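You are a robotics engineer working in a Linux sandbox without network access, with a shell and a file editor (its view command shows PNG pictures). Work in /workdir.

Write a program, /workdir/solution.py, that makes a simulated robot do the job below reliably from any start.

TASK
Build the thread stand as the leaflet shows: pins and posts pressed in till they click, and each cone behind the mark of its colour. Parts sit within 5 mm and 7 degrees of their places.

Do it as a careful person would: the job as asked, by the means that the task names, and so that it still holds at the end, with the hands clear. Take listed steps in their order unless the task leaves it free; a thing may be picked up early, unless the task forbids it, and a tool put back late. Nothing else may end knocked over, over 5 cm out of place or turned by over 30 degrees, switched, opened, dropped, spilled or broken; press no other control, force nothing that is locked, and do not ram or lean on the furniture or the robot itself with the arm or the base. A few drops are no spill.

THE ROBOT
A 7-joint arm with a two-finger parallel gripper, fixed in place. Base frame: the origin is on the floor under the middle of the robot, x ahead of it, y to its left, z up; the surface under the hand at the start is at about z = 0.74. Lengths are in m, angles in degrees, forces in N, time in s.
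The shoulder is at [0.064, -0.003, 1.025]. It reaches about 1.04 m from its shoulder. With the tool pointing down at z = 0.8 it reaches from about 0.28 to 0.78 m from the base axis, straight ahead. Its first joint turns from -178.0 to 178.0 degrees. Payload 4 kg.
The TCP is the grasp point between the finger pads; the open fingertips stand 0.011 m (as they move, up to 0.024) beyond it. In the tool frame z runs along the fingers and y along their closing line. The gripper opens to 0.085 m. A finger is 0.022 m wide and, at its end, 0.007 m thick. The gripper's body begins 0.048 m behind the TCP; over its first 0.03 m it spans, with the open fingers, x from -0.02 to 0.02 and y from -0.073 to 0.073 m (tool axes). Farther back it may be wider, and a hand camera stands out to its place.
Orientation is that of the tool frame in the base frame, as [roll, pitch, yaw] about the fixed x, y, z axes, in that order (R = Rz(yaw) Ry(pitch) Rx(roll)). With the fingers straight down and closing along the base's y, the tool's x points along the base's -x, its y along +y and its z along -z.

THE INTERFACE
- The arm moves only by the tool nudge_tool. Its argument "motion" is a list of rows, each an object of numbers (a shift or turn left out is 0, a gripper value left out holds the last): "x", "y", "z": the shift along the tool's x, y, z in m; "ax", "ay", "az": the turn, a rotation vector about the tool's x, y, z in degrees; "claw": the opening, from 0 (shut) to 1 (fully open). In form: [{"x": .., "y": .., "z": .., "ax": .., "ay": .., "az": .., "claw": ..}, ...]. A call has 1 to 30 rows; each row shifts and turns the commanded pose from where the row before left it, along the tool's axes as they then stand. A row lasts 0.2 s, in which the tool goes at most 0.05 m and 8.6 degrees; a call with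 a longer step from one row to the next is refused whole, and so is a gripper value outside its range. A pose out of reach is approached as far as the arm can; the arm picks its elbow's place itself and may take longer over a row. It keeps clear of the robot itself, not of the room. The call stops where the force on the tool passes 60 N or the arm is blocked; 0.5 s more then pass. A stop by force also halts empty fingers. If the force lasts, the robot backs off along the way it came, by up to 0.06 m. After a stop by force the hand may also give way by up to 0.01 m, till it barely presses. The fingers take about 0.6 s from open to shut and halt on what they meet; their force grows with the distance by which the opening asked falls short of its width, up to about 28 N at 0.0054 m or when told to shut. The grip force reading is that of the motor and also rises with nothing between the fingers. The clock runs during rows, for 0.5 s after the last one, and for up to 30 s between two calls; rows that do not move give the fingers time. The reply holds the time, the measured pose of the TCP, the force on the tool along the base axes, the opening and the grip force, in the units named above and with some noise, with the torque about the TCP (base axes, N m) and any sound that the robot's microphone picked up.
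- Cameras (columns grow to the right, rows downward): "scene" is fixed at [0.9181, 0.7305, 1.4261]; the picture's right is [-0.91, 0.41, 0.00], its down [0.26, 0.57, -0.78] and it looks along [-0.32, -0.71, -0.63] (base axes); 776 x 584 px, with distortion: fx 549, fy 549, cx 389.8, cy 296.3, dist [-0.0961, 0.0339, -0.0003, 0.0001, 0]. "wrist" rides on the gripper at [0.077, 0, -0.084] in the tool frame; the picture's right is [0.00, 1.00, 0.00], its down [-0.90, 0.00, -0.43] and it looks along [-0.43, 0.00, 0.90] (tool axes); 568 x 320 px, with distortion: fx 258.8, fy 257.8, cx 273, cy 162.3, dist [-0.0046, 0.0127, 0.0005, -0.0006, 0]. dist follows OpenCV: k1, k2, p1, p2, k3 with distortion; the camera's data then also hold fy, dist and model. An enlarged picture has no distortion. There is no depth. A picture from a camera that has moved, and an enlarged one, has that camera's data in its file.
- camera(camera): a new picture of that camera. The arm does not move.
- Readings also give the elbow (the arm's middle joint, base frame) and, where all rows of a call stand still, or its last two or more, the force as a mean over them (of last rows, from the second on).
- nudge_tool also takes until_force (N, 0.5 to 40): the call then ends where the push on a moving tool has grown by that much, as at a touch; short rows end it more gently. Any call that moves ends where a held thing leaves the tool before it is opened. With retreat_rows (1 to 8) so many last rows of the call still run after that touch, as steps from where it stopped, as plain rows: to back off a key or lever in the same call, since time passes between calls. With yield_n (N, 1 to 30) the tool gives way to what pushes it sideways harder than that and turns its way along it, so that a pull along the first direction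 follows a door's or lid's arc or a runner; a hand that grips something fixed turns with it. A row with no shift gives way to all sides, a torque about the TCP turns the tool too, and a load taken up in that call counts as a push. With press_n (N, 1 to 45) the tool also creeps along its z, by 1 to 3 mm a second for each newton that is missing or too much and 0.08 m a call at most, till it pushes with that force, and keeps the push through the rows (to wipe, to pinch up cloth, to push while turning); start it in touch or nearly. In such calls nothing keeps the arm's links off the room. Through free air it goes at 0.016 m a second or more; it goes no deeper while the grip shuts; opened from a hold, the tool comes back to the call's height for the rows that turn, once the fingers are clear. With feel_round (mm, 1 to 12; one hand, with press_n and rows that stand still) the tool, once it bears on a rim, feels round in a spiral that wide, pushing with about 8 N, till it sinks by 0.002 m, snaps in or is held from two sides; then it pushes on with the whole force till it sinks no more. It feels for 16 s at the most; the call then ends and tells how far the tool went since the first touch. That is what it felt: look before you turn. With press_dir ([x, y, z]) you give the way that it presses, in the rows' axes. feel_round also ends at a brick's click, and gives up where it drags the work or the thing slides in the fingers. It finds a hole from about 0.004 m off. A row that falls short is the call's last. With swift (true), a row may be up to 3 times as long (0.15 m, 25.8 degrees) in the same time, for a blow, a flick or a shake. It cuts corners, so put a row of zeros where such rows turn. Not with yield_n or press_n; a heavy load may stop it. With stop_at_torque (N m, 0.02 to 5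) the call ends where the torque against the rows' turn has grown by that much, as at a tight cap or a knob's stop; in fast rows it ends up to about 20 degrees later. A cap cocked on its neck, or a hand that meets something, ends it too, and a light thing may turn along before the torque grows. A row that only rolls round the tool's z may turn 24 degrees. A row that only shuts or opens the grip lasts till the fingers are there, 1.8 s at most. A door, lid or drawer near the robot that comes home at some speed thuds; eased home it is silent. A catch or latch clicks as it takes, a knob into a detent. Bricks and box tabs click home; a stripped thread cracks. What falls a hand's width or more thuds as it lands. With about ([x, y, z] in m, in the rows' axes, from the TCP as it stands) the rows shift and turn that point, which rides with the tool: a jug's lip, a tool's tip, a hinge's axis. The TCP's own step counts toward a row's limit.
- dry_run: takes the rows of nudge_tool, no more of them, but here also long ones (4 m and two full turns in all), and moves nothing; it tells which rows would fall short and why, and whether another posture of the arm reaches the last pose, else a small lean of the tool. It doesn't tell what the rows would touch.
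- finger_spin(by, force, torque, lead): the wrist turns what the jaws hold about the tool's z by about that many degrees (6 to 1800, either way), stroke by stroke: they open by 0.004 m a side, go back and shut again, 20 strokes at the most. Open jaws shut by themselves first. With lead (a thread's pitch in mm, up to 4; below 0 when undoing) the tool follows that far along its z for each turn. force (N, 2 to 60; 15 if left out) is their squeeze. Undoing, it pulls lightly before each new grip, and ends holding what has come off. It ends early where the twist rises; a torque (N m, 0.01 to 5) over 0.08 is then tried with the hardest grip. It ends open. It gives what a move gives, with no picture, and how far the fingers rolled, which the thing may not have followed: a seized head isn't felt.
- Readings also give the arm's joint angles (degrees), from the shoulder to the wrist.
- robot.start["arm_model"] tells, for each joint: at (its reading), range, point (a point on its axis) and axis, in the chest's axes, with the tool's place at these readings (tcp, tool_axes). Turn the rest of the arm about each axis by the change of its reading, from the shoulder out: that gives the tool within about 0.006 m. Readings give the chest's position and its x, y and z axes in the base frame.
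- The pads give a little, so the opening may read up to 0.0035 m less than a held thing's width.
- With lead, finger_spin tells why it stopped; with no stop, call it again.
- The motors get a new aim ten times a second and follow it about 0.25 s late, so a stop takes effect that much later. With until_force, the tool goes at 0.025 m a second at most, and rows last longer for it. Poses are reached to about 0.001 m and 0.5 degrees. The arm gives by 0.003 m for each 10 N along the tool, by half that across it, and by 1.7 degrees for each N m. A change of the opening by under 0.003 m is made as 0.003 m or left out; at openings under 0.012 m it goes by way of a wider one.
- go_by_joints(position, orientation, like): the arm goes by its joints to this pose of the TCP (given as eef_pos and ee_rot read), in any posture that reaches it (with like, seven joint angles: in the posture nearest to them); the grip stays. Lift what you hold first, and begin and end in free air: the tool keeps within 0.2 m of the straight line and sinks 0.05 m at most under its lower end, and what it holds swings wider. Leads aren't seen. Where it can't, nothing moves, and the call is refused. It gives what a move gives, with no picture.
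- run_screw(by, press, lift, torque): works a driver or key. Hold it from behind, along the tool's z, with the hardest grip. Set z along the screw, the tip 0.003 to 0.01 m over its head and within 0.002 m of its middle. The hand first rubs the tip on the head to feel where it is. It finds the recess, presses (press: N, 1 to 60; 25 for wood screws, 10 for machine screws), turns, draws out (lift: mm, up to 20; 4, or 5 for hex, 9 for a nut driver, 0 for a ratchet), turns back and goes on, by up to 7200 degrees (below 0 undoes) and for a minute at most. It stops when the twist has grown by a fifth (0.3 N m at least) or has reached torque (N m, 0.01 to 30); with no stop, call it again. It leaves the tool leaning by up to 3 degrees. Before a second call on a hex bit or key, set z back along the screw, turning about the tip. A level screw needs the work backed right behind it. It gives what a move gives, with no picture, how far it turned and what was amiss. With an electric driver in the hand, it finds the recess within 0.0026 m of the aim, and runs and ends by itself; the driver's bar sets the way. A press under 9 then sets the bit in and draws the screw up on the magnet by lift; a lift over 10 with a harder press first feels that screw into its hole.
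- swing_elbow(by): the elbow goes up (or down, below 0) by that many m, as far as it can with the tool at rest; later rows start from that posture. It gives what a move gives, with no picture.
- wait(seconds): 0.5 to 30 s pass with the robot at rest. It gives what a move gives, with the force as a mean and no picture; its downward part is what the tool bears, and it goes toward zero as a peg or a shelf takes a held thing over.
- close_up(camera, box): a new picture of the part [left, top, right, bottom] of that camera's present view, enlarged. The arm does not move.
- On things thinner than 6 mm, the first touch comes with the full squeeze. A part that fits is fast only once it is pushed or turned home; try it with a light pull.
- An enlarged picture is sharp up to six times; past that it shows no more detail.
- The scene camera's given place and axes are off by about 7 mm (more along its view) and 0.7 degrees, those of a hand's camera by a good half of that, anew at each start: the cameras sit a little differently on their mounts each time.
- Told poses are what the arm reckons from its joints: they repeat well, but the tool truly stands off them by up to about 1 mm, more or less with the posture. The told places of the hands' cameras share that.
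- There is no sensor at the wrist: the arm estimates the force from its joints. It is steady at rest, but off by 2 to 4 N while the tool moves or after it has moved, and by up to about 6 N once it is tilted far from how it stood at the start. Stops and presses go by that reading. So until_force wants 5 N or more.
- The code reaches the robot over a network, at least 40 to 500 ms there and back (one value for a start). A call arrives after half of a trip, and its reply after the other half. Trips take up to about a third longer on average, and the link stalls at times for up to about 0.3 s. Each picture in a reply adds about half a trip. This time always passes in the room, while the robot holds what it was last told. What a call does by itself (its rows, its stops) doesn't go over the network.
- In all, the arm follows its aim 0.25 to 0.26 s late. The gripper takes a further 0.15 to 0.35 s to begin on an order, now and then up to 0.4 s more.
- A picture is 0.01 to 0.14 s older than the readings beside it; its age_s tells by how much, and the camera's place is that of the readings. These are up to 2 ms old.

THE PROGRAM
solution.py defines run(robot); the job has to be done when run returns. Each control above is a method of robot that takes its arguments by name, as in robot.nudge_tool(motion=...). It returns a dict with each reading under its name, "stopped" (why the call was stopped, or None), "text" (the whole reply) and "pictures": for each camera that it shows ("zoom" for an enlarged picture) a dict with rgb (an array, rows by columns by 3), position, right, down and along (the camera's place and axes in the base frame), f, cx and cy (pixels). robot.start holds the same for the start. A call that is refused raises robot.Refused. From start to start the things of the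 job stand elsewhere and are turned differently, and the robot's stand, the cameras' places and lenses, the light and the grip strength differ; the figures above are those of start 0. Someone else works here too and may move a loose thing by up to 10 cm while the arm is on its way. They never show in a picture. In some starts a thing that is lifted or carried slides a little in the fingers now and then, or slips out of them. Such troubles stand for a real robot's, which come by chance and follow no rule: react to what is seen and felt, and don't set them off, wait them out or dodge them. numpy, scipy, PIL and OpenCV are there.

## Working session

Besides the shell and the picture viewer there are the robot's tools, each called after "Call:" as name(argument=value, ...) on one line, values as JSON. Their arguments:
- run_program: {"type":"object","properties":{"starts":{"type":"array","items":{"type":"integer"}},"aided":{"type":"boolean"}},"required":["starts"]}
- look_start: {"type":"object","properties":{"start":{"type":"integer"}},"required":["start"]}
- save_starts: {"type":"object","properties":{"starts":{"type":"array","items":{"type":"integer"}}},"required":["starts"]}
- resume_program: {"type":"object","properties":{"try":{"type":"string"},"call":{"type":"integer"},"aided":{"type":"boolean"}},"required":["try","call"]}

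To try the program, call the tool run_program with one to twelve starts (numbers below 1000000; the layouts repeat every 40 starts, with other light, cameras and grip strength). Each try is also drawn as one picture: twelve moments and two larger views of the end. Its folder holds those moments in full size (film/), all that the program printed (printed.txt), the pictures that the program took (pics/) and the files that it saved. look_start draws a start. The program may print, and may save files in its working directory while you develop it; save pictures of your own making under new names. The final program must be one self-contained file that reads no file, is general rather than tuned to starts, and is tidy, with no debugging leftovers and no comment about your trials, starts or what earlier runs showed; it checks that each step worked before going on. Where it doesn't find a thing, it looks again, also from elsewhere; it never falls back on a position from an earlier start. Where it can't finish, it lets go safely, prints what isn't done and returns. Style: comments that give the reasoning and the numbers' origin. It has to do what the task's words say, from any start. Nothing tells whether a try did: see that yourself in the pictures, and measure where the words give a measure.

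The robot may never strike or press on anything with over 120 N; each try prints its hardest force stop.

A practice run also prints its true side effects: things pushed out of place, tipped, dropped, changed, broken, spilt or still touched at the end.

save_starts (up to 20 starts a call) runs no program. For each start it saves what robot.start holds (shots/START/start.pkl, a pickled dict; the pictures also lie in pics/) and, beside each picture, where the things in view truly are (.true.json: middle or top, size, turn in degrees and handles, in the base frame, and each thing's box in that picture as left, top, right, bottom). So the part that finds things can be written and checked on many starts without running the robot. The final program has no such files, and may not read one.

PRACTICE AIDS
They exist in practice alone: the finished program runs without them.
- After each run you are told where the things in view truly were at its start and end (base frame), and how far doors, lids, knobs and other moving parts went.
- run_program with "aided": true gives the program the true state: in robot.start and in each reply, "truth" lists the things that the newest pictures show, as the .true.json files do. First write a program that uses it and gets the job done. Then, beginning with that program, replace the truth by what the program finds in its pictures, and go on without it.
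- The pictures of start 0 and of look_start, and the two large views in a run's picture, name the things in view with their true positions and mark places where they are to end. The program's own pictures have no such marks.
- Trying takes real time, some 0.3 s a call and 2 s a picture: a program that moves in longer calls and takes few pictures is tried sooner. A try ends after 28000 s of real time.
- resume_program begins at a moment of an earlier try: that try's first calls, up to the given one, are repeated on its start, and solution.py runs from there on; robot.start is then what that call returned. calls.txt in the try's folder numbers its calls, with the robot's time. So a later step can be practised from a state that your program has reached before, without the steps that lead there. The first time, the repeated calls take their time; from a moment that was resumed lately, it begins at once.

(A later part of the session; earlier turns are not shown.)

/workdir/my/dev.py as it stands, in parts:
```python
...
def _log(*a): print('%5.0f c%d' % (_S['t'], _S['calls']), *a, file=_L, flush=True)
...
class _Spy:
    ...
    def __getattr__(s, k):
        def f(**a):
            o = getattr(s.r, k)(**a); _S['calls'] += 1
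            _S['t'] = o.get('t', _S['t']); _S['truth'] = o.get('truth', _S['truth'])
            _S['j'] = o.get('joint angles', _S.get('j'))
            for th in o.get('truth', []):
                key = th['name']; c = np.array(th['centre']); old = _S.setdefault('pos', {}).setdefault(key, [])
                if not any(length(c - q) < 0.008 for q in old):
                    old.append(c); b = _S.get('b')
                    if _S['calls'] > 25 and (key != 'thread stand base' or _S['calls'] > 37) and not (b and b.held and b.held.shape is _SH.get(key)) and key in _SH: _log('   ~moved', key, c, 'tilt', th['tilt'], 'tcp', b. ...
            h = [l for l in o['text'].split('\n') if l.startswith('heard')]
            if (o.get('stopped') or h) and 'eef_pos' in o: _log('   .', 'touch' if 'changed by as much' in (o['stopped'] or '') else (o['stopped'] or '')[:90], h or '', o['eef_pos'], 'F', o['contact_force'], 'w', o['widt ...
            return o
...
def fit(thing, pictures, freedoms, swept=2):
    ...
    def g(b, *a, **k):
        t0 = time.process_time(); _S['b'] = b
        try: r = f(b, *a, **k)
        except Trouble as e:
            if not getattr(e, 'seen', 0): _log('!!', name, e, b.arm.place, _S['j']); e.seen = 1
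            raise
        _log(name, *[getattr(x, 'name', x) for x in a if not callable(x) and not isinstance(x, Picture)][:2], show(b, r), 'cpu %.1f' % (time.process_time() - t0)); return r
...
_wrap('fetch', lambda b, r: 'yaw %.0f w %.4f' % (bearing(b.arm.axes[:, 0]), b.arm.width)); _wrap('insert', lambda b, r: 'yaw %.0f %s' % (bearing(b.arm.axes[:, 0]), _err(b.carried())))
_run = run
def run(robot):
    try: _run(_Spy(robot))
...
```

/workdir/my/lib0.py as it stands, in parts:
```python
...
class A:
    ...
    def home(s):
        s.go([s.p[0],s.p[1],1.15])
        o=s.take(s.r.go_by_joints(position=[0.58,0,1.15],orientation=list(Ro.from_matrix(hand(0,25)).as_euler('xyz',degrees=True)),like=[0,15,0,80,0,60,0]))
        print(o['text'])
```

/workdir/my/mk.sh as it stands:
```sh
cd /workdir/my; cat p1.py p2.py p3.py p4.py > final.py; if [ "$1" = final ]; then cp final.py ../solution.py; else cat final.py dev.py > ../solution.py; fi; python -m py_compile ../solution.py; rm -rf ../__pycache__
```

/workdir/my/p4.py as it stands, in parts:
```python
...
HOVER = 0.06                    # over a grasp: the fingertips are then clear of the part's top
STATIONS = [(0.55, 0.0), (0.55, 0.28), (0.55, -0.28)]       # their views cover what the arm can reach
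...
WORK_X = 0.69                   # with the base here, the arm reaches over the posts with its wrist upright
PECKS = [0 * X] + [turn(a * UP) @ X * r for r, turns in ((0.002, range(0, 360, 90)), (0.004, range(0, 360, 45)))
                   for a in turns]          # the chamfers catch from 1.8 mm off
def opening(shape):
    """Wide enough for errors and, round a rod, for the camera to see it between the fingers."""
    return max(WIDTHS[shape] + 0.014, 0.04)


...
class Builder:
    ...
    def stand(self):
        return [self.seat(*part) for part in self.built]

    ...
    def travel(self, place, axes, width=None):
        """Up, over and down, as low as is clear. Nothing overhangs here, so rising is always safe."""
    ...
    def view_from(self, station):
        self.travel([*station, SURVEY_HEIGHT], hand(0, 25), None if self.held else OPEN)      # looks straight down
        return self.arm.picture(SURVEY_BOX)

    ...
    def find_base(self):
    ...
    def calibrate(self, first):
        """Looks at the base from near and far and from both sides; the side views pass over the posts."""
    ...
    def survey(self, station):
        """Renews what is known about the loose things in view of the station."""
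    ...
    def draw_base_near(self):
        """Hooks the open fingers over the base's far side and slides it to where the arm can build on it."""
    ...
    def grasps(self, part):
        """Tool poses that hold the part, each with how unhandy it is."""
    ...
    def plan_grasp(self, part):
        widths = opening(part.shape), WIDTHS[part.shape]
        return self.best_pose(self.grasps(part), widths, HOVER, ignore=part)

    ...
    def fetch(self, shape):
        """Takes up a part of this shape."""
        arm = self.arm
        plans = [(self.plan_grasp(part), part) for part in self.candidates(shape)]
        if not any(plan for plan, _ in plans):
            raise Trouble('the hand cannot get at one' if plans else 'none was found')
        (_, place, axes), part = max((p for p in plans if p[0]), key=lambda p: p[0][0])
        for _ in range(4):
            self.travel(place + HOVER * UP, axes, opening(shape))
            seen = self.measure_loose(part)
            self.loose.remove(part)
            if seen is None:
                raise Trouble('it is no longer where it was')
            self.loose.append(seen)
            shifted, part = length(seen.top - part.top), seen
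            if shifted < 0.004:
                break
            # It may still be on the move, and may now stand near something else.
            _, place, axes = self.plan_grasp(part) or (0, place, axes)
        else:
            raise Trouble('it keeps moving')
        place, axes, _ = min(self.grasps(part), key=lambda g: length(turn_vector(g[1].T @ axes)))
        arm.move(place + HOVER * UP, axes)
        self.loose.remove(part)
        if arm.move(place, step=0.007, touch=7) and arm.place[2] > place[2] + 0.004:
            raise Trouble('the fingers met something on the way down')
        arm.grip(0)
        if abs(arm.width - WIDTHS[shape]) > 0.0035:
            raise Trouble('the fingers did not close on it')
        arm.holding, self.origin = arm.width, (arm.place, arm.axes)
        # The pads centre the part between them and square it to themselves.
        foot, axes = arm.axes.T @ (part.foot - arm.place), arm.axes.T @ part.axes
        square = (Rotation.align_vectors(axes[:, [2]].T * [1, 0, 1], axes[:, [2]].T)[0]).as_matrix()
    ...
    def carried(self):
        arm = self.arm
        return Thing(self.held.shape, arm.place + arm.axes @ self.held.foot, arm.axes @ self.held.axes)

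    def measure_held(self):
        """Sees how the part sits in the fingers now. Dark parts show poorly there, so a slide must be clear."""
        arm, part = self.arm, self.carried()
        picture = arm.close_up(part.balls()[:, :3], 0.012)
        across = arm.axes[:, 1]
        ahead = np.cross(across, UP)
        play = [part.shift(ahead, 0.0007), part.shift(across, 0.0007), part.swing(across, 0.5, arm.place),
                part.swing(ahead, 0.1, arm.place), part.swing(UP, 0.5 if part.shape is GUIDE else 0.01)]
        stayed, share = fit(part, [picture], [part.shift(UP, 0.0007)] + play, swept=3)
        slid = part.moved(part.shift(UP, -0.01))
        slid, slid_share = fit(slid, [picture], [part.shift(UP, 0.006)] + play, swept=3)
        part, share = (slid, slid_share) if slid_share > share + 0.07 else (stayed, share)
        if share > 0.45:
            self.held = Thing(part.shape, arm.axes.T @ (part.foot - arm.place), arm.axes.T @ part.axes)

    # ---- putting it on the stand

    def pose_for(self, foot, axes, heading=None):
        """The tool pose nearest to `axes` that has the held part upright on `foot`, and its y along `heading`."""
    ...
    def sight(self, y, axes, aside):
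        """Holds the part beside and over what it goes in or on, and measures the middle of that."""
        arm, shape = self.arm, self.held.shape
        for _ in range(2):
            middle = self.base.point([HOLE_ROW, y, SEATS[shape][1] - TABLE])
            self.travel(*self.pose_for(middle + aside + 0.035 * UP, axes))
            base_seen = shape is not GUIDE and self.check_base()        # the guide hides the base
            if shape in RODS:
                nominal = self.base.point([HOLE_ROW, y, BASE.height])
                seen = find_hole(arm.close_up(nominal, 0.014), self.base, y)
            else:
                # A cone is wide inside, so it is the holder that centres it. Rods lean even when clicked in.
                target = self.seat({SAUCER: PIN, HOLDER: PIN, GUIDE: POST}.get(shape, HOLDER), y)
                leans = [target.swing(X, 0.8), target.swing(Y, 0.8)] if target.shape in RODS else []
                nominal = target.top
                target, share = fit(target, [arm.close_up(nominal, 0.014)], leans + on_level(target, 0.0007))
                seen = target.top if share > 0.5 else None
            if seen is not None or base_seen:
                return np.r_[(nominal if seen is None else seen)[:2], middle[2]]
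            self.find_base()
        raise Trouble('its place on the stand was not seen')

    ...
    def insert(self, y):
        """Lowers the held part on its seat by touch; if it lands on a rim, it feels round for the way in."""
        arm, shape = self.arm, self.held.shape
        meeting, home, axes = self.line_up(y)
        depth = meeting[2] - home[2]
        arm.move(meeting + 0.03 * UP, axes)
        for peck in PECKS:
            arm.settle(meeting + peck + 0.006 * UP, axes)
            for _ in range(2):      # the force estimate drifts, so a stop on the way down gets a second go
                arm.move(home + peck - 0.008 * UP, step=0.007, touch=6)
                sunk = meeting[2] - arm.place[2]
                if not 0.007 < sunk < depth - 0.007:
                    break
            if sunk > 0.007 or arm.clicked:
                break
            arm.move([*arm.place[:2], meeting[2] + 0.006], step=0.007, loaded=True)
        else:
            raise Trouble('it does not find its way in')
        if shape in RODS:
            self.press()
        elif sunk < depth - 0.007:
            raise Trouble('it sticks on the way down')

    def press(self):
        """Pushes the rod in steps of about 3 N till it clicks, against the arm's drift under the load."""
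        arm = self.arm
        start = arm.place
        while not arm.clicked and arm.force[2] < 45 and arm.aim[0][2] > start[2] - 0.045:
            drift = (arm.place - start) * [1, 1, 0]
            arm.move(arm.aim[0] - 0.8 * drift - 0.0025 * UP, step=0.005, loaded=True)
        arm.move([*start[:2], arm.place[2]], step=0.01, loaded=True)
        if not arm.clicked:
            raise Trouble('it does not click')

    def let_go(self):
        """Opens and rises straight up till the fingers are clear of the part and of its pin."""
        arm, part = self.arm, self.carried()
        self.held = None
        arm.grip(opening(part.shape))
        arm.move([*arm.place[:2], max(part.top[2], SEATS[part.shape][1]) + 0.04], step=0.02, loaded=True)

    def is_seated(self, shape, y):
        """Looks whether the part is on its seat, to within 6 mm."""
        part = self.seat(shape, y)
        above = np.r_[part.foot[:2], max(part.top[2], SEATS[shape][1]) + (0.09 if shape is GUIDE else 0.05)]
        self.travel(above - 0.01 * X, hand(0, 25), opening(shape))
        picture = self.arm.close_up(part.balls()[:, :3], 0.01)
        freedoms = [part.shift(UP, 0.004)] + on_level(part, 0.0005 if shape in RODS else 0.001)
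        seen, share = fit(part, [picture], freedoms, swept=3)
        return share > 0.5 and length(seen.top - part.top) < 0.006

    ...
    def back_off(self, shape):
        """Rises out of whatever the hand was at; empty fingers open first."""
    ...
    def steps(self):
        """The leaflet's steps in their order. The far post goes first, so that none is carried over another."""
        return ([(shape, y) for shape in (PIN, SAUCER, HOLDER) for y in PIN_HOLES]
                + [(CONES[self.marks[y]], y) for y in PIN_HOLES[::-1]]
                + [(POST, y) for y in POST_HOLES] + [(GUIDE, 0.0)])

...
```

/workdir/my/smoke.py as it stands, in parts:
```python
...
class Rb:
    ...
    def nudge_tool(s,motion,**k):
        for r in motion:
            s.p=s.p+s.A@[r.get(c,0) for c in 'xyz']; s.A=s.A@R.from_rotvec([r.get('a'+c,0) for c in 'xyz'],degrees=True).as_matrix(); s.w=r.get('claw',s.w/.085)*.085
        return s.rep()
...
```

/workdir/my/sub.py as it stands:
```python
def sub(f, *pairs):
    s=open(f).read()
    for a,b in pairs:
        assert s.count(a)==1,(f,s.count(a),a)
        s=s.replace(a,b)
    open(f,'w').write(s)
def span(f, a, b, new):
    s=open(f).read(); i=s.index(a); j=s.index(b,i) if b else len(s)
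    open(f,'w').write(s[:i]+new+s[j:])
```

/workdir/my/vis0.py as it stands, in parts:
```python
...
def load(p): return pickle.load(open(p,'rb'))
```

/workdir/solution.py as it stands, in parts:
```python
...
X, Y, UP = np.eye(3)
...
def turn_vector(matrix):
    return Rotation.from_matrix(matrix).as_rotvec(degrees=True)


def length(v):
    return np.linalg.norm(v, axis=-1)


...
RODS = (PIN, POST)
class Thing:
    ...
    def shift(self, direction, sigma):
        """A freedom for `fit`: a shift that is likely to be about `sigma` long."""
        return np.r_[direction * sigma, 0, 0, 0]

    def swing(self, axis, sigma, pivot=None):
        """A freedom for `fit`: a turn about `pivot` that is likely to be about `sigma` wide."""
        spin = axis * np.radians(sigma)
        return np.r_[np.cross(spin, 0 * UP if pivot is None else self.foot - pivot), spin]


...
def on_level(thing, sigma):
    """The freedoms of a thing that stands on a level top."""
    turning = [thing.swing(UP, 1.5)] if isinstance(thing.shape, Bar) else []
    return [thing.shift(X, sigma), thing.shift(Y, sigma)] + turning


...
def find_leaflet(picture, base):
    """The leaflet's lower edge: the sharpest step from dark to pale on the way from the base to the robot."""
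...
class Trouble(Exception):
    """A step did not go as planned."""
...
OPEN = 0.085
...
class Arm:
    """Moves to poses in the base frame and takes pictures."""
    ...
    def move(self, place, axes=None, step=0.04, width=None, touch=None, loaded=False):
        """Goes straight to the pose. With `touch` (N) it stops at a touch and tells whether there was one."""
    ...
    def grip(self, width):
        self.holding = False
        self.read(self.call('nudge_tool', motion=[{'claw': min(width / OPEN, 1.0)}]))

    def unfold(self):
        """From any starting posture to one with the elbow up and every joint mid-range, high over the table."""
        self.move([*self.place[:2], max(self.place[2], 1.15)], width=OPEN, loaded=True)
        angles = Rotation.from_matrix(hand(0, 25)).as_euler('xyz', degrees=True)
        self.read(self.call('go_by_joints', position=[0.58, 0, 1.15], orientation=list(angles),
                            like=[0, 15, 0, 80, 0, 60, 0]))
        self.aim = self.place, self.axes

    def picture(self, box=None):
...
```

View /workdir/start0/pics/000_scene.png

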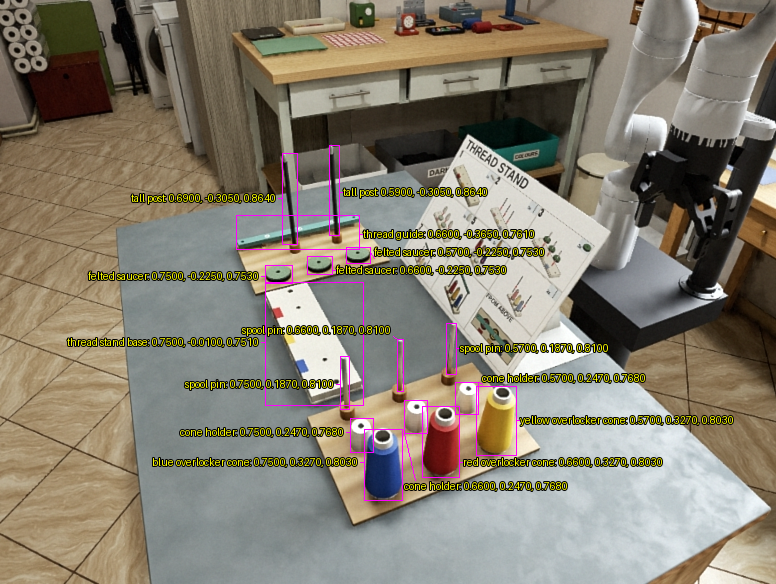

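View /workdir/my/leaf.png

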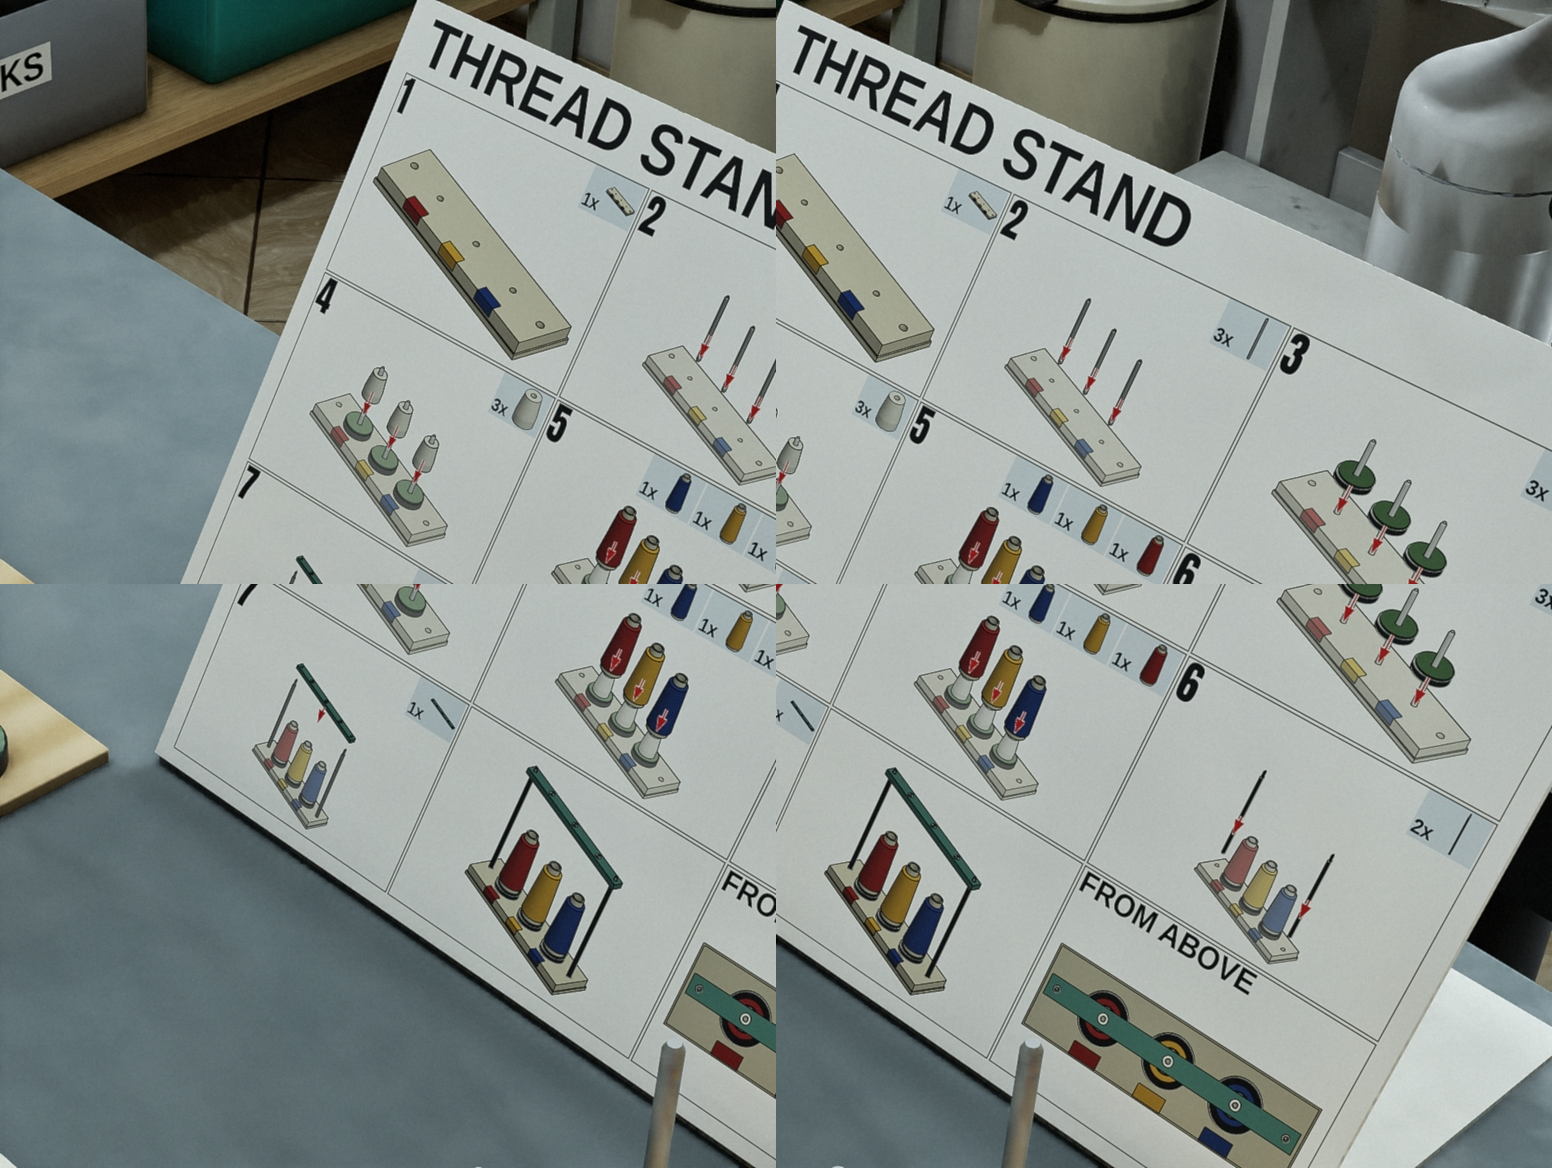

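```bash
cd /workdir; sed -n 24,52p runs/019_start103/log.txt | cut -c1-170; echo; grep -a -n 'touch\|insert\|snap' runs/019_start110/log.txt | head -24 | cut -c1-150
```

```text
   63 c42  f20 measure_loose socket q 0.69 [0.75   0.1886 0.748 ] d [1.3 0.1 0. ] lean 0.0 
   63 c42  f21 measure_rod pin q 0.85 [0.75   0.1886 0.748 ] d [-0.4  0.1 -0. ] lean 0.2 err [-0.1  1.6  0.5] tilt 0
   70 c46 fetch pin yaw 15 w 0.0077 cpu 0.2
   74 c50  f22 check_base base q 0.61 [ 0.6852 -0.0086  0.74  ] d [0.2 0.4 0. ] lean 0.0 err [0.2 1.4 0. ] tilt 0
   74 c51  f23 find_hole hole q 1.00 [0.6807 0.0692 0.7595] d [-0.6 -0.2 -2.5] lean 0.0 
   74 c52  f24 measure_held pin q 0.80 [0.6627 0.0693 0.7968] d [ 0.   0.8 -0. ] lean 0.3 err [-0.2  1.6 -0.7] tilt 0
   74 c52  f25 measure_held pin q 0.79 [0.6627 0.0693 0.7964] d [-0.2  0.8  9.6] lean 0.3 err [-0.4  1.6 -1.1] tilt 0
   82 c58    . touch  [0.6829, 0.0681, 0.8539] F [-0.4, -0.1, 0.8] w 0.0077
   87 c63    .  ['heard: snap'] [0.683, 0.0679, 0.8487] F [-1.0, -1.0, 12.2] w 0.0077
   88 c64 insert 0.078 yaw -0 err [-0.3  2.3 -0.8] tilt 1 cpu 0.3
   92 c68  f26 is_seated pin q 0.78 [0.6817 0.0684 0.7481] d [ 0.4 -1.   0.1] lean 0.0 err [ 0.7  1.4 -0.4] tilt 0
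   92 c68 install pin 0.078 [1.1, 32.9, -10.9, 91.6, 18.1, 32.3, -22.4] cpu 0.6
   96 c71  f27 measure_loose socket q 0.72 [0.6599 0.1885 0.748 ] d [ 0.6 -0.1  0. ] lean 0.0 
   96 c71  f28 measure_rod pin q 0.82 [0.6599 0.1884 0.748 ] d [-0.3  0.1 -0. ] lean 0.1 err [-0.2  1.5  0.5] tilt 0
  103 c75 fetch pin yaw 15 w 0.0077 cpu 0.2
  109 c79  f29 check_base base q 0.74 [ 0.6855 -0.0086  0.74  ] d [ 0.3 -0.   0. ] lean 0.0 err [0.5 1.4 0. ] tilt 0
  109 c80  f30 find_hole hole q 1.00 [ 0.681  -0.0088  0.7598] d [-0.5 -0.1 -2.2] lean 0.0 
  109 c81  f31 measure_held pin q 0.79 [ 0.6632 -0.0079  0.7965] d [ 0.   1.  -0.1] lean 0.2 err [-0.   2.1  0. ] tilt 0
  109 c81  f32 measure_held pin q 0.79 [ 0.6631 -0.008   0.796 ] d [-0.3  1.   9.3] lean 0.3 err [-0.3  2.1 -0.5] tilt 0
  114 c84    . touch  [0.6814, -0.0094, 0.856] F [-0.6, -0.3, -1.6] w 0.0077
  120 c90    . touch  [0.6833, -0.0093, 0.8626] F [-1.7, -1.2, 1.5] w 0.0077
  127 c96    . touch  [0.6809, -0.0075, 0.8628] F [-0.2, -0.1, 2.1] w 0.0077
  133 c102    . touch  [0.6793, -0.0097, 0.8626] F [-0.9, -0.6, 2.7] w 0.0077
  139 c108    . touch  [0.6818, -0.0117, 0.8626] F [0.1, -0.4, 2.6] w 0.0077
  146 c114    . touch  [0.6863, -0.0091, 0.8538] F [0.1, -0.1, 1.8] w 0.0077
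  155 c123    .  ['heard: snap'] [0.6856, -0.0093, 0.8443] F [-0.7, 0.3, 17.6] w 0.0077
  156 c124 insert 0.0 yaw -0 err [ 1.6  1.4 -5.2] tilt 3 cpu 0.4
  161 c128  f33 is_seated pin q 0.12 [ 0.6816 -0.0089  0.7476] d [ 0.1 -0.2 -0.4] lean 0.0 err [-2.4  1.1 -0.9] tilt 3
  164 c132  f34 is_seated pin q 0.11 [ 0.6819 -0.0089  0.7458] d [ 0.4 -0.2 -2.2] lean 0.0 err [-2.1  1.1 -2.7] tilt 3

33:   89 c53    . touch  [0.6831, 0.0678, 0.8538] F [-1.2, 0.4, -0.6] w 0.0076
34:   95 c58    .  ['heard: snap'] [0.684, 0.0677, 0.849] F [-3.1, 0.2, 11.4] w 0.0076
35:   96 c59 insert 0.078 yaw 0 err [-1.1 -0.5 -0.2] tilt 1 cpu 0.3
45:  127 c81    . touch  [0.6836, -0.01, 0.853] F [-0.4, 0.1, -1.6] w 0.0076
46:  133 c86    .  ['heard: snap'] [0.6839, -0.0101, 0.8478] F [-0.8, 0.5, 7.8] w 0.0076
47:  134 c87 insert 0.0 yaw 0 err [-1.1 -0.4 -0.3] tilt 0 cpu 0.4
57:  166 c110    . touch  [0.6833, -0.0885, 0.8565] F [-1.3, -0.1, -3.2] w 0.0076
58:  174 c116    . touch  [0.6847, -0.088, 0.8564] F [-1.7, 0.7, -3.2] w 0.0076
59:  182 c122    . touch  [0.6834, -0.0858, 0.8638] F [-1.0, -0.2, 0.5] w 0.0076
60:  189 c128    . touch  [0.681, -0.0878, 0.8637] F [-2.5, 0.5, 0.4] w 0.0076
61:  196 c134    . touch  [0.6829, -0.0901, 0.8635] F [-0.1, 1.1, -0.2] w 0.0076
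62:  204 c140    . touch  [0.6872, -0.0872, 0.8562] F [-1.4, 0.2, -2.5] w 0.0076
63:  211 c146    . touch  [0.6856, -0.0852, 0.8636] F [-0.3, 1.3, -0.2] w 0.0076
64:  219 c152    . touch  [0.6832, -0.0834, 0.8635] F [-1.0, 0.1, 1.1] w 0.0076
65:  226 c158    . touch  [0.6799, -0.0846, 0.8634] F [-1.4, 0.5, -0.2] w 0.0076
66:  233 c164    . touch  [0.6789, -0.0874, 0.8633] F [-0.8, 0.7, 0.6] w 0.0076
67:  241 c170    . touch  [0.6804, -0.0905, 0.8634] F [-1.3, 0.9, 0.7] w 0.0076
68:  248 c176    . touch  [0.6842, -0.0917, 0.8632] F [-1.0, 0.5, 1.2] w 0.0076
69:  255 c182    . touch  [0.6858, -0.0906, 0.863] F [-1.4, 0.5, 0.3] w 0.0076
70:  256 c183 !! insert it does not find its way in [ 0.6855 -0.0905  0.8688] [-17.5, 43.7, -14.4, 79.0, 11.4, 43.4, 1.3]
75:  269 c194    . touch  [0.6839, -0.088, 0.8639] F [-1.9, 1.2, 0.1] w 0.0076
76:  292 c214 !! insert it does not click [ 0.6827 -0.0889  0.8343] [-16.7, 46.1, -13.0, 81.4, 11.2, 38.7, 1.2]
81:  330 c247 !! insert it does not click [ 0.6823 -0.0871  0.8152] [-15.9, 47.5, -11.7, 82.5, 10.6, 36.0, 1.1]
86:  369 c280 !! insert it does not click [ 0.6822 -0.0882  0.8141] [-16.5, 47.7, -12.5, 82.4, 11.4, 36.1, 1.2]
```

```bash
cd /workdir; sed -n 70,86p runs/019_start110/log.txt | cut -c1-150; python - <<'E'
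import pickle
S=pickle.load(open('/workdir/shots/0/start.pkl','rb'))
print(S['arm_model']['range'])
E
grep -ah 'snap' runs/01[5-9]*/log.txt | sed 's/.*F \[//; s/\].*//' | awk -F, '{print int($3/3)*3}' | sort -n | uniq -c | tr '\n' ';'; nproc; free -g | head -2; df -h /workdir | tail -1
```

```text
  256 c183 !! insert it does not find its way in [ 0.6855 -0.0905  0.8688] [-17.5, 43.7, -14.4, 79.0, 11.4, 43.4, 1.3]
  260 c186  f42 check_base base q 0.83 [ 0.6873 -0.0101  0.74  ] d [ 0.1 -0.1  0. ] lean 0.0 err [-1.7 -0.1  0. ] tilt 0
  260 c187  f43 find_hole hole q 1.00 [ 0.6828 -0.0883  0.7608] d [-0.6 -0.2 -1.2] lean 0.0 
  260 c188  f44 measure_held pin q 0.36 [ 0.6643 -0.0874  0.7965] d [-0.1  0.8  0.1] lean 0.2 err [ 0.5  0.5 -0. ] tilt 6
  260 c188  f45 measure_held pin q 0.45 [ 0.6642 -0.0881  0.7872] d [-0.   0.2  0.8] lean 0.3 err [ 0.5 -0.1 -9.3] tilt 6
  269 c194    . touch  [0.6839, -0.088, 0.8639] F [-1.9, 1.2, 0.1] w 0.0076
  292 c214 !! insert it does not click [ 0.6827 -0.0889  0.8343] [-16.7, 46.1, -13.0, 81.4, 11.2, 38.7, 1.2]
  297 c219  f46 check_base base q 0.85 [ 0.6871 -0.0102  0.74  ] d [-0.3 -0.1  0. ] lean 0.0 err [-1.9 -0.2  0. ] tilt 0
  297 c220  f47 find_hole hole q 1.00 [ 0.6825 -0.0884  0.7599] d [-0.6 -0.2 -2.1] lean 0.0 
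  297 c221  f48 measure_held pin q 0.29 [ 0.6651 -0.0882  0.7972] d [-1.1  0.4  0.6] lean 0.5 err [ -4.3   0.1 -35.3] tilt 14
  297 c221  f49 measure_held pin q 0.32 [ 0.6659 -0.0881  0.7989] d [-0.2  0.4 12.3] lean 0.4 err [ -3.6   0.1 -33.6] tilt 14
  330 c247 !! insert it does not click [ 0.6823 -0.0871  0.8152] [-15.9, 47.5, -11.7, 82.5, 10.6, 36.0, 1.1]
  336 c252  f50 check_base base q 0.85 [ 0.6872 -0.0102  0.74  ] d [0.1 0.  0. ] lean 0.0 err [-1.8 -0.2  0. ] tilt 0
  336 c253  f51 find_hole hole q 1.00 [ 0.6826 -0.0885  0.7596] d [-0.5 -0.3 -2.4] lean 0.0 
  336 c254  f52 measure_held pin q 0.08 [ 0.6659 -0.0885  0.7972] d [ 0.  -0.4 -0. ] lean 0.1 err [ -8.1  -0.4 -55.3] tilt 18
  336 c254  f53 measure_held pin q 0.26 [ 0.6655 -0.0885  0.8067] d [-0.4 -0.4 19.5] lean 0.1 err [ -8.5  -0.4 -45.8] tilt 18
  369 c280 !! insert it does not click [ 0.6822 -0.0882  0.8141] [-16.5, 47.7, -12.5, 82.4, 11.4, 36.1, 1.2]
[[-175.0, 175.0], [-126.0, 126.0], [-175.0, 175.0], [2.0, 145.0], [-175.0, 175.0], [-117.0, 117.0], [-175.0, 175.0]]
      5 0;      2 3;     27 6;     36 9;      8 12;      3 15;2
               total        used        free      shared  buff/cache   available
Mem:               3           0           3           0           0           3
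/dev/vda        252G  2.9G   79G   4% /
```

```bash
cd /workdir/my; python - <<'E'
from sub import *
sub('p4.py',
("""            if sunk > 0.007 or arm.clicked:
                break""","""            if sunk > ENTERED or arm.clicked:
                break"""),
("""                if not 0.007 < sunk < depth - 0.007:
                    break""","""                if shape in RODS or not ENTERED < sunk < depth - 0.007:
                    break"""),
("""        if shape in RODS:
            self.press()""","""        if shape in RODS:
            self.press(home[2])"""),
("""    def press(self):
        \"\"\"Pushes the rod in steps of about 3 N till it clicks, against the arm's drift under the load.\"\"\"""",
"""    def press(self, home):
        \"\"\"Pushes the rod in steps of about 3 N till it clicks, against the arm's drift under the load.

        If the hand sinks 5 mm below the height `home` with no click, the rod is sliding in the fingers.
        \"\"\""""),
("arm.force[2] < 45 and arm.aim[0][2] > start[2] - 0.045:","arm.force[2] < 45 and arm.place[2] > home - 0.005 and arm.aim[0][2] > home - 0.045:"),
("""PECKS = [""","""ENTERED = 0.004                 # deeper than a rim lets a part go; a rod meets its catch at 6.5 mm
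PECKS = ["""),
("""        freedoms = [part.shift(UP, 0.004)] + on_level(part, 0.0005 if shape in RODS else 0.001)
""","""        sway = [part.swing(X, 1.2), part.swing(Y, 1.2)] if shape in RODS else on_level(part, 0.001)
        freedoms = [part.shift(UP, 0.004)] + sway + (on_level(part, 0.0004) if shape in RODS else [])
"""),
("return share > 0.5 and length(seen.top - part.top) < 0.006","return share > 0.5 and length(seen.foot - part.foot) < 0.006 and seen.lean < 7"),
("""        for _ in range(4):
            self.travel(place + HOVER * UP, axes, opening(shape))
""","""        for look in range(5):
            self.travel(place + HOVER * UP, axes, opening(shape))
"""),
("""            if shifted < 0.004:
                break
            # It may still be on the move, and may now stand near something else.
            _, place, axes = self.plan_grasp(part) or (0, place, axes)
        else:
            raise Trouble('it keeps moving')
        place, axes, _ = min(self.grasps(part), key=lambda g: length(turn_vector(g[1].T @ axes)))
        arm.move(place + HOVER * UP, axes)
""","""            if shifted > 0.004:     # it may now stand near something else
                _, _, axes = self.plan_grasp(part) or (0, place, axes)
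            place, axes, _ = min(self.grasps(part), key=lambda g: length(turn_vector(g[1].T @ axes)))
            if look and shifted < 0.003:        # the hand goes down only once two close looks agree
                break
        else:
            raise Trouble('it keeps moving')
"""),
("if arm.move(place, step=0.007, touch=7)","if arm.move(place, axes, step=0.007, touch=7)"),
("""        part, share = (slid, slid_share) if slid_share > share + 0.07 else (stayed, share)
""","""        part, share = (slid, slid_share) if slid_share > share + 0.07 else (stayed, share)
        if share < 0.55:        # a push or a knock may have turned it between the pads
            twisted = self.carried()
            twisted, twisted_share = fit(twisted, [picture], [twisted.swing(across, 5, arm.place),
                                                              twisted.shift(UP, 0.007)] + play, swept=3)
            part, share = (twisted, twisted_share) if twisted_share > share + 0.1 else (part, share)
"""),
)
sub('dev.py',
("""            o = getattr(s.r, k)(**a); _S['calls'] += 1
""","""            due = _S.get('drop')
            if due is not None and k == 'nudge_tool' and not a.get('until_force') and _S['t'] + 0.2 * len(a['motion']) > due:
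                n = max(int((due - _S['t']) / 0.2), 0); _S['drop'] = None; w = min((_S['b'].arm.width + 0.008) / OPEN, 1)
                rows = a['motion'][:n] + [dict(r, claw=w) for r in a['motion'][n:n + 3]]
                s.r.nudge_tool(motion=rows); o = dict(s.r.nudge_tool(motion=[{'claw': 0}]), stopped='INJECTED: the held thing left the tool'); _S['calls'] += 1
            else: o = getattr(s.r, k)(**a)
            _S['calls'] += 1
"""),
("_run = run\n","""_grip = Arm.grip; _DROPS = {}; _RNG = np.random.default_rng()
def _g(arm, width):
    _grip(arm, width); b = _S.get('b'); _S['drop'] = None
    if width == 0 and b and b.to_do:
        name = b.to_do[0][0].name.split()[-1]; c = _S.setdefault('cnt', {}); c[name] = c.get(name, 0) + 1
        if c[name] in _DROPS.get(name, ()): _S['drop'] = _S['t'] + _RNG.uniform(1.0, 7.0)
Arm.grip = _g
_run = run
"""))
E
cat > xp1.py <<'E'

_DROPS.update(pin=(2, 3), saucer=(1, 2, 3), holder=(1, 2, 3), cone=(1, 2, 3), post=(1, 2), guide=(1,))
def _install(b, shape, y):
    _S['b'] = b; b.arm.clicked = False
    try:
        b.fetch(shape); b.insert(y); b.let_go(); return True
    except Trouble as e:
        _log('XX', shape.name, e, b.arm.place); at = b.arm.place
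        if b.arm.holding: b.arm.grip(0.06); b.held = None
        b.back_off(shape)
        pics = []
        for st in sorted(STATIONS, key=lambda s: length(s - at[:2]))[:2]:
            p = b.view_from(st); pics.append((p.data, p.mount_, p.white_, p.blockers, _S['truth']))
        _S['k'] = _S.get('k', 0) + 1
        pickle.dump((shape.name, at, pics, [(t.shape.name, t.foot, t.axes, t.floor) for t in b.loose + b.stand() + [b.base]]), open('drop%d.pkl' % _S['k'], 'wb'))
def _build(b):
    _S['b'] = b
    b.arm.unfold(); first = b.find_base(); b.leaflet = find_leaflet(b.arm.picture(), b.base); b.calibrate(first)
    for station in STATIONS[::-1][:2]: b.survey(station)
    b.draw_base_near(); b.to_do = b.steps()
    while b.to_do:
        try:
            if _install(b, *b.to_do[0]): b.built.append(b.to_do[0])
        except Trouble as e: _log('YY', e); b.arm.unfold()
        b.to_do.pop(0)
Builder.build = _build
E
sh mk.sh; python smoke.py 2>&1 | tail -3; cat xp1.py >> ../solution.py; python -m py_compile ../solution.py
```

```text
Stopped, because the base was not found. Not in place: everything.
```

Call:
run_program(starts=[130,131,132,133,134,135], aided=true)

```text
start 130: the program ran to its end; ended at 495 s after 288 calls; force stops 0; side effects: ts blue on the floor; ts blue was dropped, not set down; ts guide was dropped, not set down; ts red was dropped, not set down; picture: runs/020_start130/film.png
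truly, at the start (base frame, m): thread stand base middle [0.75, -0.01, 0.751], turned 90.0 degrees; felted saucer middle [0.75, -0.225, 0.753], turned 90.0 degrees; cone holder middle [0.75, 0.247, 0.768], turned 90.0 degrees; red overlocker cone middle [0.66, 0.327, 0.803], turned 90.0 degrees; felted saucer middle [0.66, -0.225, 0.753], turned 90.0 degrees; cone holder middle [0.66, 0.247, 0.768], turned 90.0 degrees; yellow overlocker cone middle [0.57, 0.327, 0.803], turned 90.0 degrees; felted saucer middle [0.57, -0.225, 0.753], turned 90.0 degrees; cone holder middle [0.57, 0.247, 0.768], turned 90.0 degrees; blue overlocker cone middle [0.75, 0.327, 0.803], turned 90.0 degrees; thread guide middle [0.66, -0.365, 0.761], turned 180.0 degrees; spool pin middle [0.75, 0.187, 0.81], turned 90.0 degrees; spool pin middle [0.66, 0.187, 0.81], turned 90.0 degrees; spool pin middle [0.57, 0.187, 0.81], turned 90.0 degrees; tall post middle [0.69, -0.305, 0.864], turned 90.0 degrees; tall post middle [0.59, -0.305, 0.864], turned 90.0 degrees
truly, at the end (base frame, m): thread stand base middle [0.689, -0.01, 0.751], turned 90.0 degrees; felted saucer middle [0.745, -0.217, 0.753], turned 91.0 degrees; cone holder middle [0.652, -0.059, 0.782], turned 72.0 degrees; red overlocker cone middle [0.562, -0.034, 0.763], turned 5.0 degrees; felted saucer middle [0.658, -0.217, 0.753], turned 90.0 degrees; cone holder middle [0.72, 0.192, 0.763], turned 179.0 degrees; yellow overlocker cone middle [0.629, 0.252, 0.771], turned 172.0 degrees; felted saucer middle [0.596, -0.173, 0.751], turned 101.0 degrees; cone holder middle [0.554, 0.261, 0.768], turned 94.0 degrees; blue overlocker cone middle [1.458, 1.261, 0.023], turned -176.0 degrees; thread guide middle [0.707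, 0.01, 0.767], turned 155.0 degrees; spool pin middle [0.723, 0.112, 0.766], turned 154.0 degrees; spool pin middle [0.686, 0.067, 0.811], turned 75.0 degrees; spool pin middle [0.611, 0.107, 0.744], turned 25.0 degrees; tall post middle [0.795, -0.261, 0.759], turned 116.0 degrees; tall post middle [0.681, 0.159, 0.765], turned -28.0 degrees
The thread stand is built.

start 131: the program ran to its end; ended at 472 s after 316 calls; force stops 0; side effects: ts guide was dropped, not set down; ts red was dropped, not set down; ts yellow was dropped, not set down; picture: runs/020_start131/film.png
truly, at the start (base frame, m): thread stand base middle [0.772, -0.008, 0.751], turned 94.0 degrees; felted saucer middle [0.75, -0.225, 0.753], turned 90.0 degrees; cone holder middle [0.75, 0.247, 0.768], turned 90.0 degrees; red overlocker cone middle [0.66, 0.327, 0.803], turned 90.0 degrees; felted saucer middle [0.66, -0.225, 0.753], turned 90.0 degrees; cone holder middle [0.66, 0.247, 0.768], turned 90.0 degrees; yellow overlocker cone middle [0.57, 0.327, 0.803], turned 90.0 degrees; felted saucer middle [0.57, -0.225, 0.753], turned 90.0 degrees; cone holder middle [0.57, 0.247, 0.768], turned 90.0 degrees; blue overlocker cone middle [0.75, 0.327, 0.803], turned 90.0 degrees; thread guide middle [0.66, -0.365, 0.761], turned 180.0 degrees; spool pin middle [0.75, 0.187, 0.81], turned 90.0 degrees; spool pin middle [0.66, 0.187, 0.81], turned 90.0 degrees; spool pin middle [0.57, 0.187, 0.81], turned 90.0 degrees; tall post middle [0.69, -0.305, 0.864], turned 90.0 degrees; tall post middle [0.59, -0.305, 0.864], turned 90.0 degrees
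truly, at the end (base frame, m): thread stand base middle [0.69, -0.009, 0.751], turned 90.0 degrees; felted saucer middle [0.743, -0.215, 0.753], turned 90.0 degrees; cone holder middle [0.75, 0.247, 0.768], turned 90.0 degrees; red overlocker cone middle [0.502, 0.069, 0.762], turned -4.0 degrees; felted saucer middle [0.762, -0.017, 0.745], turned 108.0 degrees; cone holder middle [0.66, 0.239, 0.768], turned 100.0 degrees; yellow overlocker cone middle [0.57, -0.164, 0.763], turned 100.0 degrees; felted saucer middle [0.722, -0.11, 0.767], turned 94.0 degrees; cone holder middle [0.543, 0.044, 0.755], turned 153.0 degrees; blue overlocker cone middle [0.749, 0.326, 0.803], turned 89.0 degrees; thread guide middle [0.637, 0.103, 0.769], turned 97.0 degrees; spool pin middle [0.754, 0.185, 0.81], turned 82.0 degrees; spool pin middle [0.687, 0.07, 0.811], turned 75.0 degrees; spool pin middle [0.703, -0.019, 0.766], turned 176.0 degrees; tall post middle [0.739, -0.071, 0.766], turned 111.0 degrees; tall post middle [0.702, 0.07, 0.767], turned 126.0 degrees
The thread stand is built.

start 132: the program ran to its end; ended at 546 s after 338 calls; force stops 0; side effects: ts yellow on the floor; picture: runs/020_start132/film.png
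truly, at the start (base frame, m): thread stand base middle [0.75, -0.01, 0.751], turned 90.0 degrees; felted saucer middle [0.75, -0.225, 0.753], turned 90.0 degrees; cone holder middle [0.75, 0.247, 0.768], turned 90.0 degrees; red overlocker cone middle [0.66, 0.327, 0.803], turned 90.0 degrees; felted saucer middle [0.66, -0.225, 0.753], turned 90.0 degrees; cone holder middle [0.66, 0.247, 0.768], turned 90.0 degrees; yellow overlocker cone middle [0.57, 0.327, 0.803], turned 90.0 degrees; felted saucer middle [0.57, -0.225, 0.753], turned 90.0 degrees; cone holder middle [0.57, 0.247, 0.768], turned 90.0 degrees; blue overlocker cone middle [0.75, 0.327, 0.803], turned 90.0 degrees; thread guide middle [0.66, -0.365, 0.761], turned 180.0 degrees; spool pin middle [0.75, 0.187, 0.81], turned 90.0 degrees; spool pin middle [0.66, 0.187, 0.81], turned 90.0 degrees; spool pin middle [0.57, 0.187, 0.81], turned 90.0 degrees; tall post middle [0.69, -0.305, 0.864], turned 90.0 degrees; tall post middle [0.59, -0.305, 0.864], turned 90.0 degrees
truly, at the end (base frame, m): thread stand base middle [0.685, -0.01, 0.751], turned 90.0 degrees; felted saucer middle [0.75, -0.227, 0.753], turned 90.0 degrees; cone holder middle [0.685, 0.249, 0.768], turned 87.0 degrees; red overlocker cone middle [0.658, 0.317, 0.803], turned 90.0 degrees; felted saucer middle [0.62, -0.011, 0.757], turned 103.0 degrees; cone holder middle [0.748, -0.091, 0.755], turned -159.0 degrees; felted saucer middle [0.616, -0.099, 0.756], turned 118.0 degrees; cone holder middle [0.682, 0.068, 0.782], turned 93.0 degrees; blue overlocker cone middle [0.762, 0.335, 0.803], turned 94.0 degrees; thread guide middle [0.659, -0.361, 0.761], turned 178.0 degrees; spool pin middle [0.865, -0.089, 0.744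], turned -40.0 degrees; spool pin middle [0.682, 0.068, 0.811], turned 75.0 degrees; spool pin middle [0.515, -0.099, 0.744], turned 20.0 degrees; tall post middle [0.704, -0.449, 0.76], turned 10.0 degrees; tall post middle [0.581, -0.097, 0.749], turned -7.0 degrees; thread stand leaflet middle [0.389, -0.012, 0.873], turned 91.0 degrees
The thread stand is built.

start 133: the program ran to its end; ended at 460 s after 309 calls; force stops 0; side effects: none; picture: runs/020_start133/film.png
truly, at the start (base frame, m): thread stand base middle [0.75, -0.01, 0.751], turned 90.0 degrees; felted saucer middle [0.75, -0.225, 0.753], turned 90.0 degrees; cone holder middle [0.756, 0.254, 0.768], turned 88.0 degrees; red overlocker cone middle [0.669, 0.337, 0.803], turned 88.0 degrees; felted saucer middle [0.66, -0.225, 0.753], turned 90.0 degrees; cone holder middle [0.666, 0.257, 0.768], turned 88.0 degrees; yellow overlocker cone middle [0.579, 0.34, 0.803], turned 88.0 degrees; felted saucer middle [0.57, -0.225, 0.753], turned 90.0 degrees; cone holder middle [0.576, 0.26, 0.768], turned 88.0 degrees; blue overlocker cone middle [0.758, 0.334, 0.803], turned 88.0 degrees; thread guide middle [0.66, -0.365, 0.761], turned 180.0 degrees; spool pin middle [0.754, 0.194, 0.81], turned 88.0 degrees; spool pin middle [0.664, 0.197, 0.81], turned 88.0 degrees; spool pin middle [0.574, 0.2, 0.81], turned 88.0 degrees; tall post middle [0.69, -0.305, 0.864], turned 90.0 degrees; tall post middle [0.59, -0.305, 0.864], turned 90.0 degrees
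truly, at the end (base frame, m): 
The thread stand is built.

start 134: the program ran to its end; ended at 431 s after 290 calls; force stops 0; side effects: none; picture: runs/020_start134/film.png
truly, at the start (base frame, m): thread stand base middle [0.75, -0.01, 0.751], turned 90.0 degrees; felted saucer middle [0.75, -0.225, 0.753], turned 90.0 degrees; cone holder middle [0.756, 0.254, 0.768], turned 90.0 degrees; red overlocker cone middle [0.666, 0.334, 0.803], turned 90.0 degrees; felted saucer middle [0.66, -0.225, 0.753], turned 90.0 degrees; cone holder middle [0.666, 0.254, 0.768], turned 90.0 degrees; yellow overlocker cone middle [0.576, 0.334, 0.803], turned 90.0 degrees; felted saucer middle [0.57, -0.225, 0.753], turned 90.0 degrees; cone holder middle [0.576, 0.254, 0.768], turned 90.0 degrees; blue overlocker cone middle [0.756, 0.334, 0.803], turned 90.0 degrees; thread guide middle [0.66, -0.365, 0.761], turned 180.0 degrees; spool pin middle [0.756, 0.194, 0.81], turned 90.0 degrees; spool pin middle [0.666, 0.194, 0.81], turned 90.0 degrees; spool pin middle [0.576, 0.194, 0.81], turned 90.0 degrees; tall post middle [0.69, -0.305, 0.864], turned 90.0 degrees; tall post middle [0.59, -0.305, 0.864], turned 90.0 degrees
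truly, at the end (base frame, m): thread stand base middle [0.69, -0.01, 0.751], turned 90.0 degrees; felted saucer middle [0.75, -0.224, 0.753], turned 90.0 degrees; cone holder middle [0.71, 0.113, 0.782], turned 75.0 degrees; red overlocker cone middle [0.664, 0.349, 0.803], turned 85.0 degrees; felted saucer middle [0.657, -0.21, 0.753], turned 91.0 degrees; cone holder middle [0.657, 0.269, 0.768], turned 85.0 degrees; yellow overlocker cone middle [0.574, 0.356, 0.803], turned 85.0 degrees; felted saucer middle [0.678, -0.087, 0.767], turned 121.0 degrees; cone holder middle [0.567, 0.276, 0.768], turned 85.0 degrees; blue overlocker cone middle [0.591, 0.2, 0.77], turned -22.0 degrees; thread guide middle [0.658, -0.218, 0.764], turned 155.0 degrees; spool pin middle [0.686, 0.068, 0.811], turned 75.0 degrees; spool pin middle [0.659, 0.115, 0.766], turned 175.0 degrees; spool pin middle [0.56, 0.222, 0.81], turned 92.0 degrees; tall post middle [0.689, -0.137, 0.866], turned 126.0 degrees; tall post middle [0.62, 0.148, 0.75], turned 58.0 degrees
The thread stand is built.

start 135: the program ran to its end; ended at 587 s after 366 calls; force stops 0; side effects: ts red was dropped, not set down; ts yellow was dropped, not set down; ts guide was dropped, not set down; picture: runs/020_start135/film.png
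truly, at the start (base frame, m): thread stand base middle [0.777, -0.007, 0.751], turned 94.0 degrees; felted saucer middle [0.75, -0.225, 0.753], turned 90.0 degrees; cone holder middle [0.75, 0.247, 0.768], turned 90.0 degrees; red overlocker cone middle [0.66, 0.327, 0.803], turned 90.0 degrees; felted saucer middle [0.66, -0.225, 0.753], turned 90.0 degrees; cone holder middle [0.66, 0.247, 0.768], turned 90.0 degrees; yellow overlocker cone middle [0.57, 0.327, 0.803], turned 90.0 degrees; felted saucer middle [0.57, -0.225, 0.753], turned 90.0 degrees; cone holder middle [0.57, 0.247, 0.768], turned 90.0 degrees; blue overlocker cone middle [0.75, 0.327, 0.803], turned 90.0 degrees; thread guide middle [0.66, -0.365, 0.761], turned 180.0 degrees; spool pin middle [0.75, 0.187, 0.81], turned 90.0 degrees; spool pin middle [0.66, 0.187, 0.81], turned 90.0 degrees; spool pin middle [0.57, 0.187, 0.81], turned 90.0 degrees; tall post middle [0.69, -0.305, 0.864], turned 90.0 degrees; tall post middle [0.59, -0.305, 0.864], turned 90.0 degrees
truly, at the end (base frame, m): thread stand base middle [0.689, -0.007, 0.751], turned 90.0 degrees; felted saucer middle [0.686, 0.072, 0.772], turned 107.0 degrees; cone holder middle [0.747, 0.223, 0.768], turned 94.0 degrees; red overlocker cone middle [0.526, -0.104, 0.763], turned 124.0 degrees; felted saucer middle [0.688, -0.003, 0.767], turned 107.0 degrees; cone holder middle [0.659, 0.245, 0.768], turned 94.0 degrees; yellow overlocker cone middle [0.534, 0.0, 0.762], turned 92.0 degrees; felted saucer middle [0.564, -0.135, 0.745], turned 100.0 degrees; cone holder middle [0.56, 0.123, 0.76], turned 90.0 degrees; blue overlocker cone middle [0.735, 0.292, 0.803], turned 79.0 degrees; thread guide middle [0.614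, -0.027, 0.745], turned 88.0 degrees; spool pin middle [0.731, 0.107, 0.766], turned -27.0 degrees; spool pin middle [0.862, -0.091, 0.744], turned -55.0 degrees; spool pin middle [0.701, -0.085, 0.766], turned 24.0 degrees; tall post middle [0.696, -0.305, 0.864], turned 100.0 degrees; tall post middle [0.617, 0.134, 0.75], turned 123.0 degrees
The thread stand is built.
```

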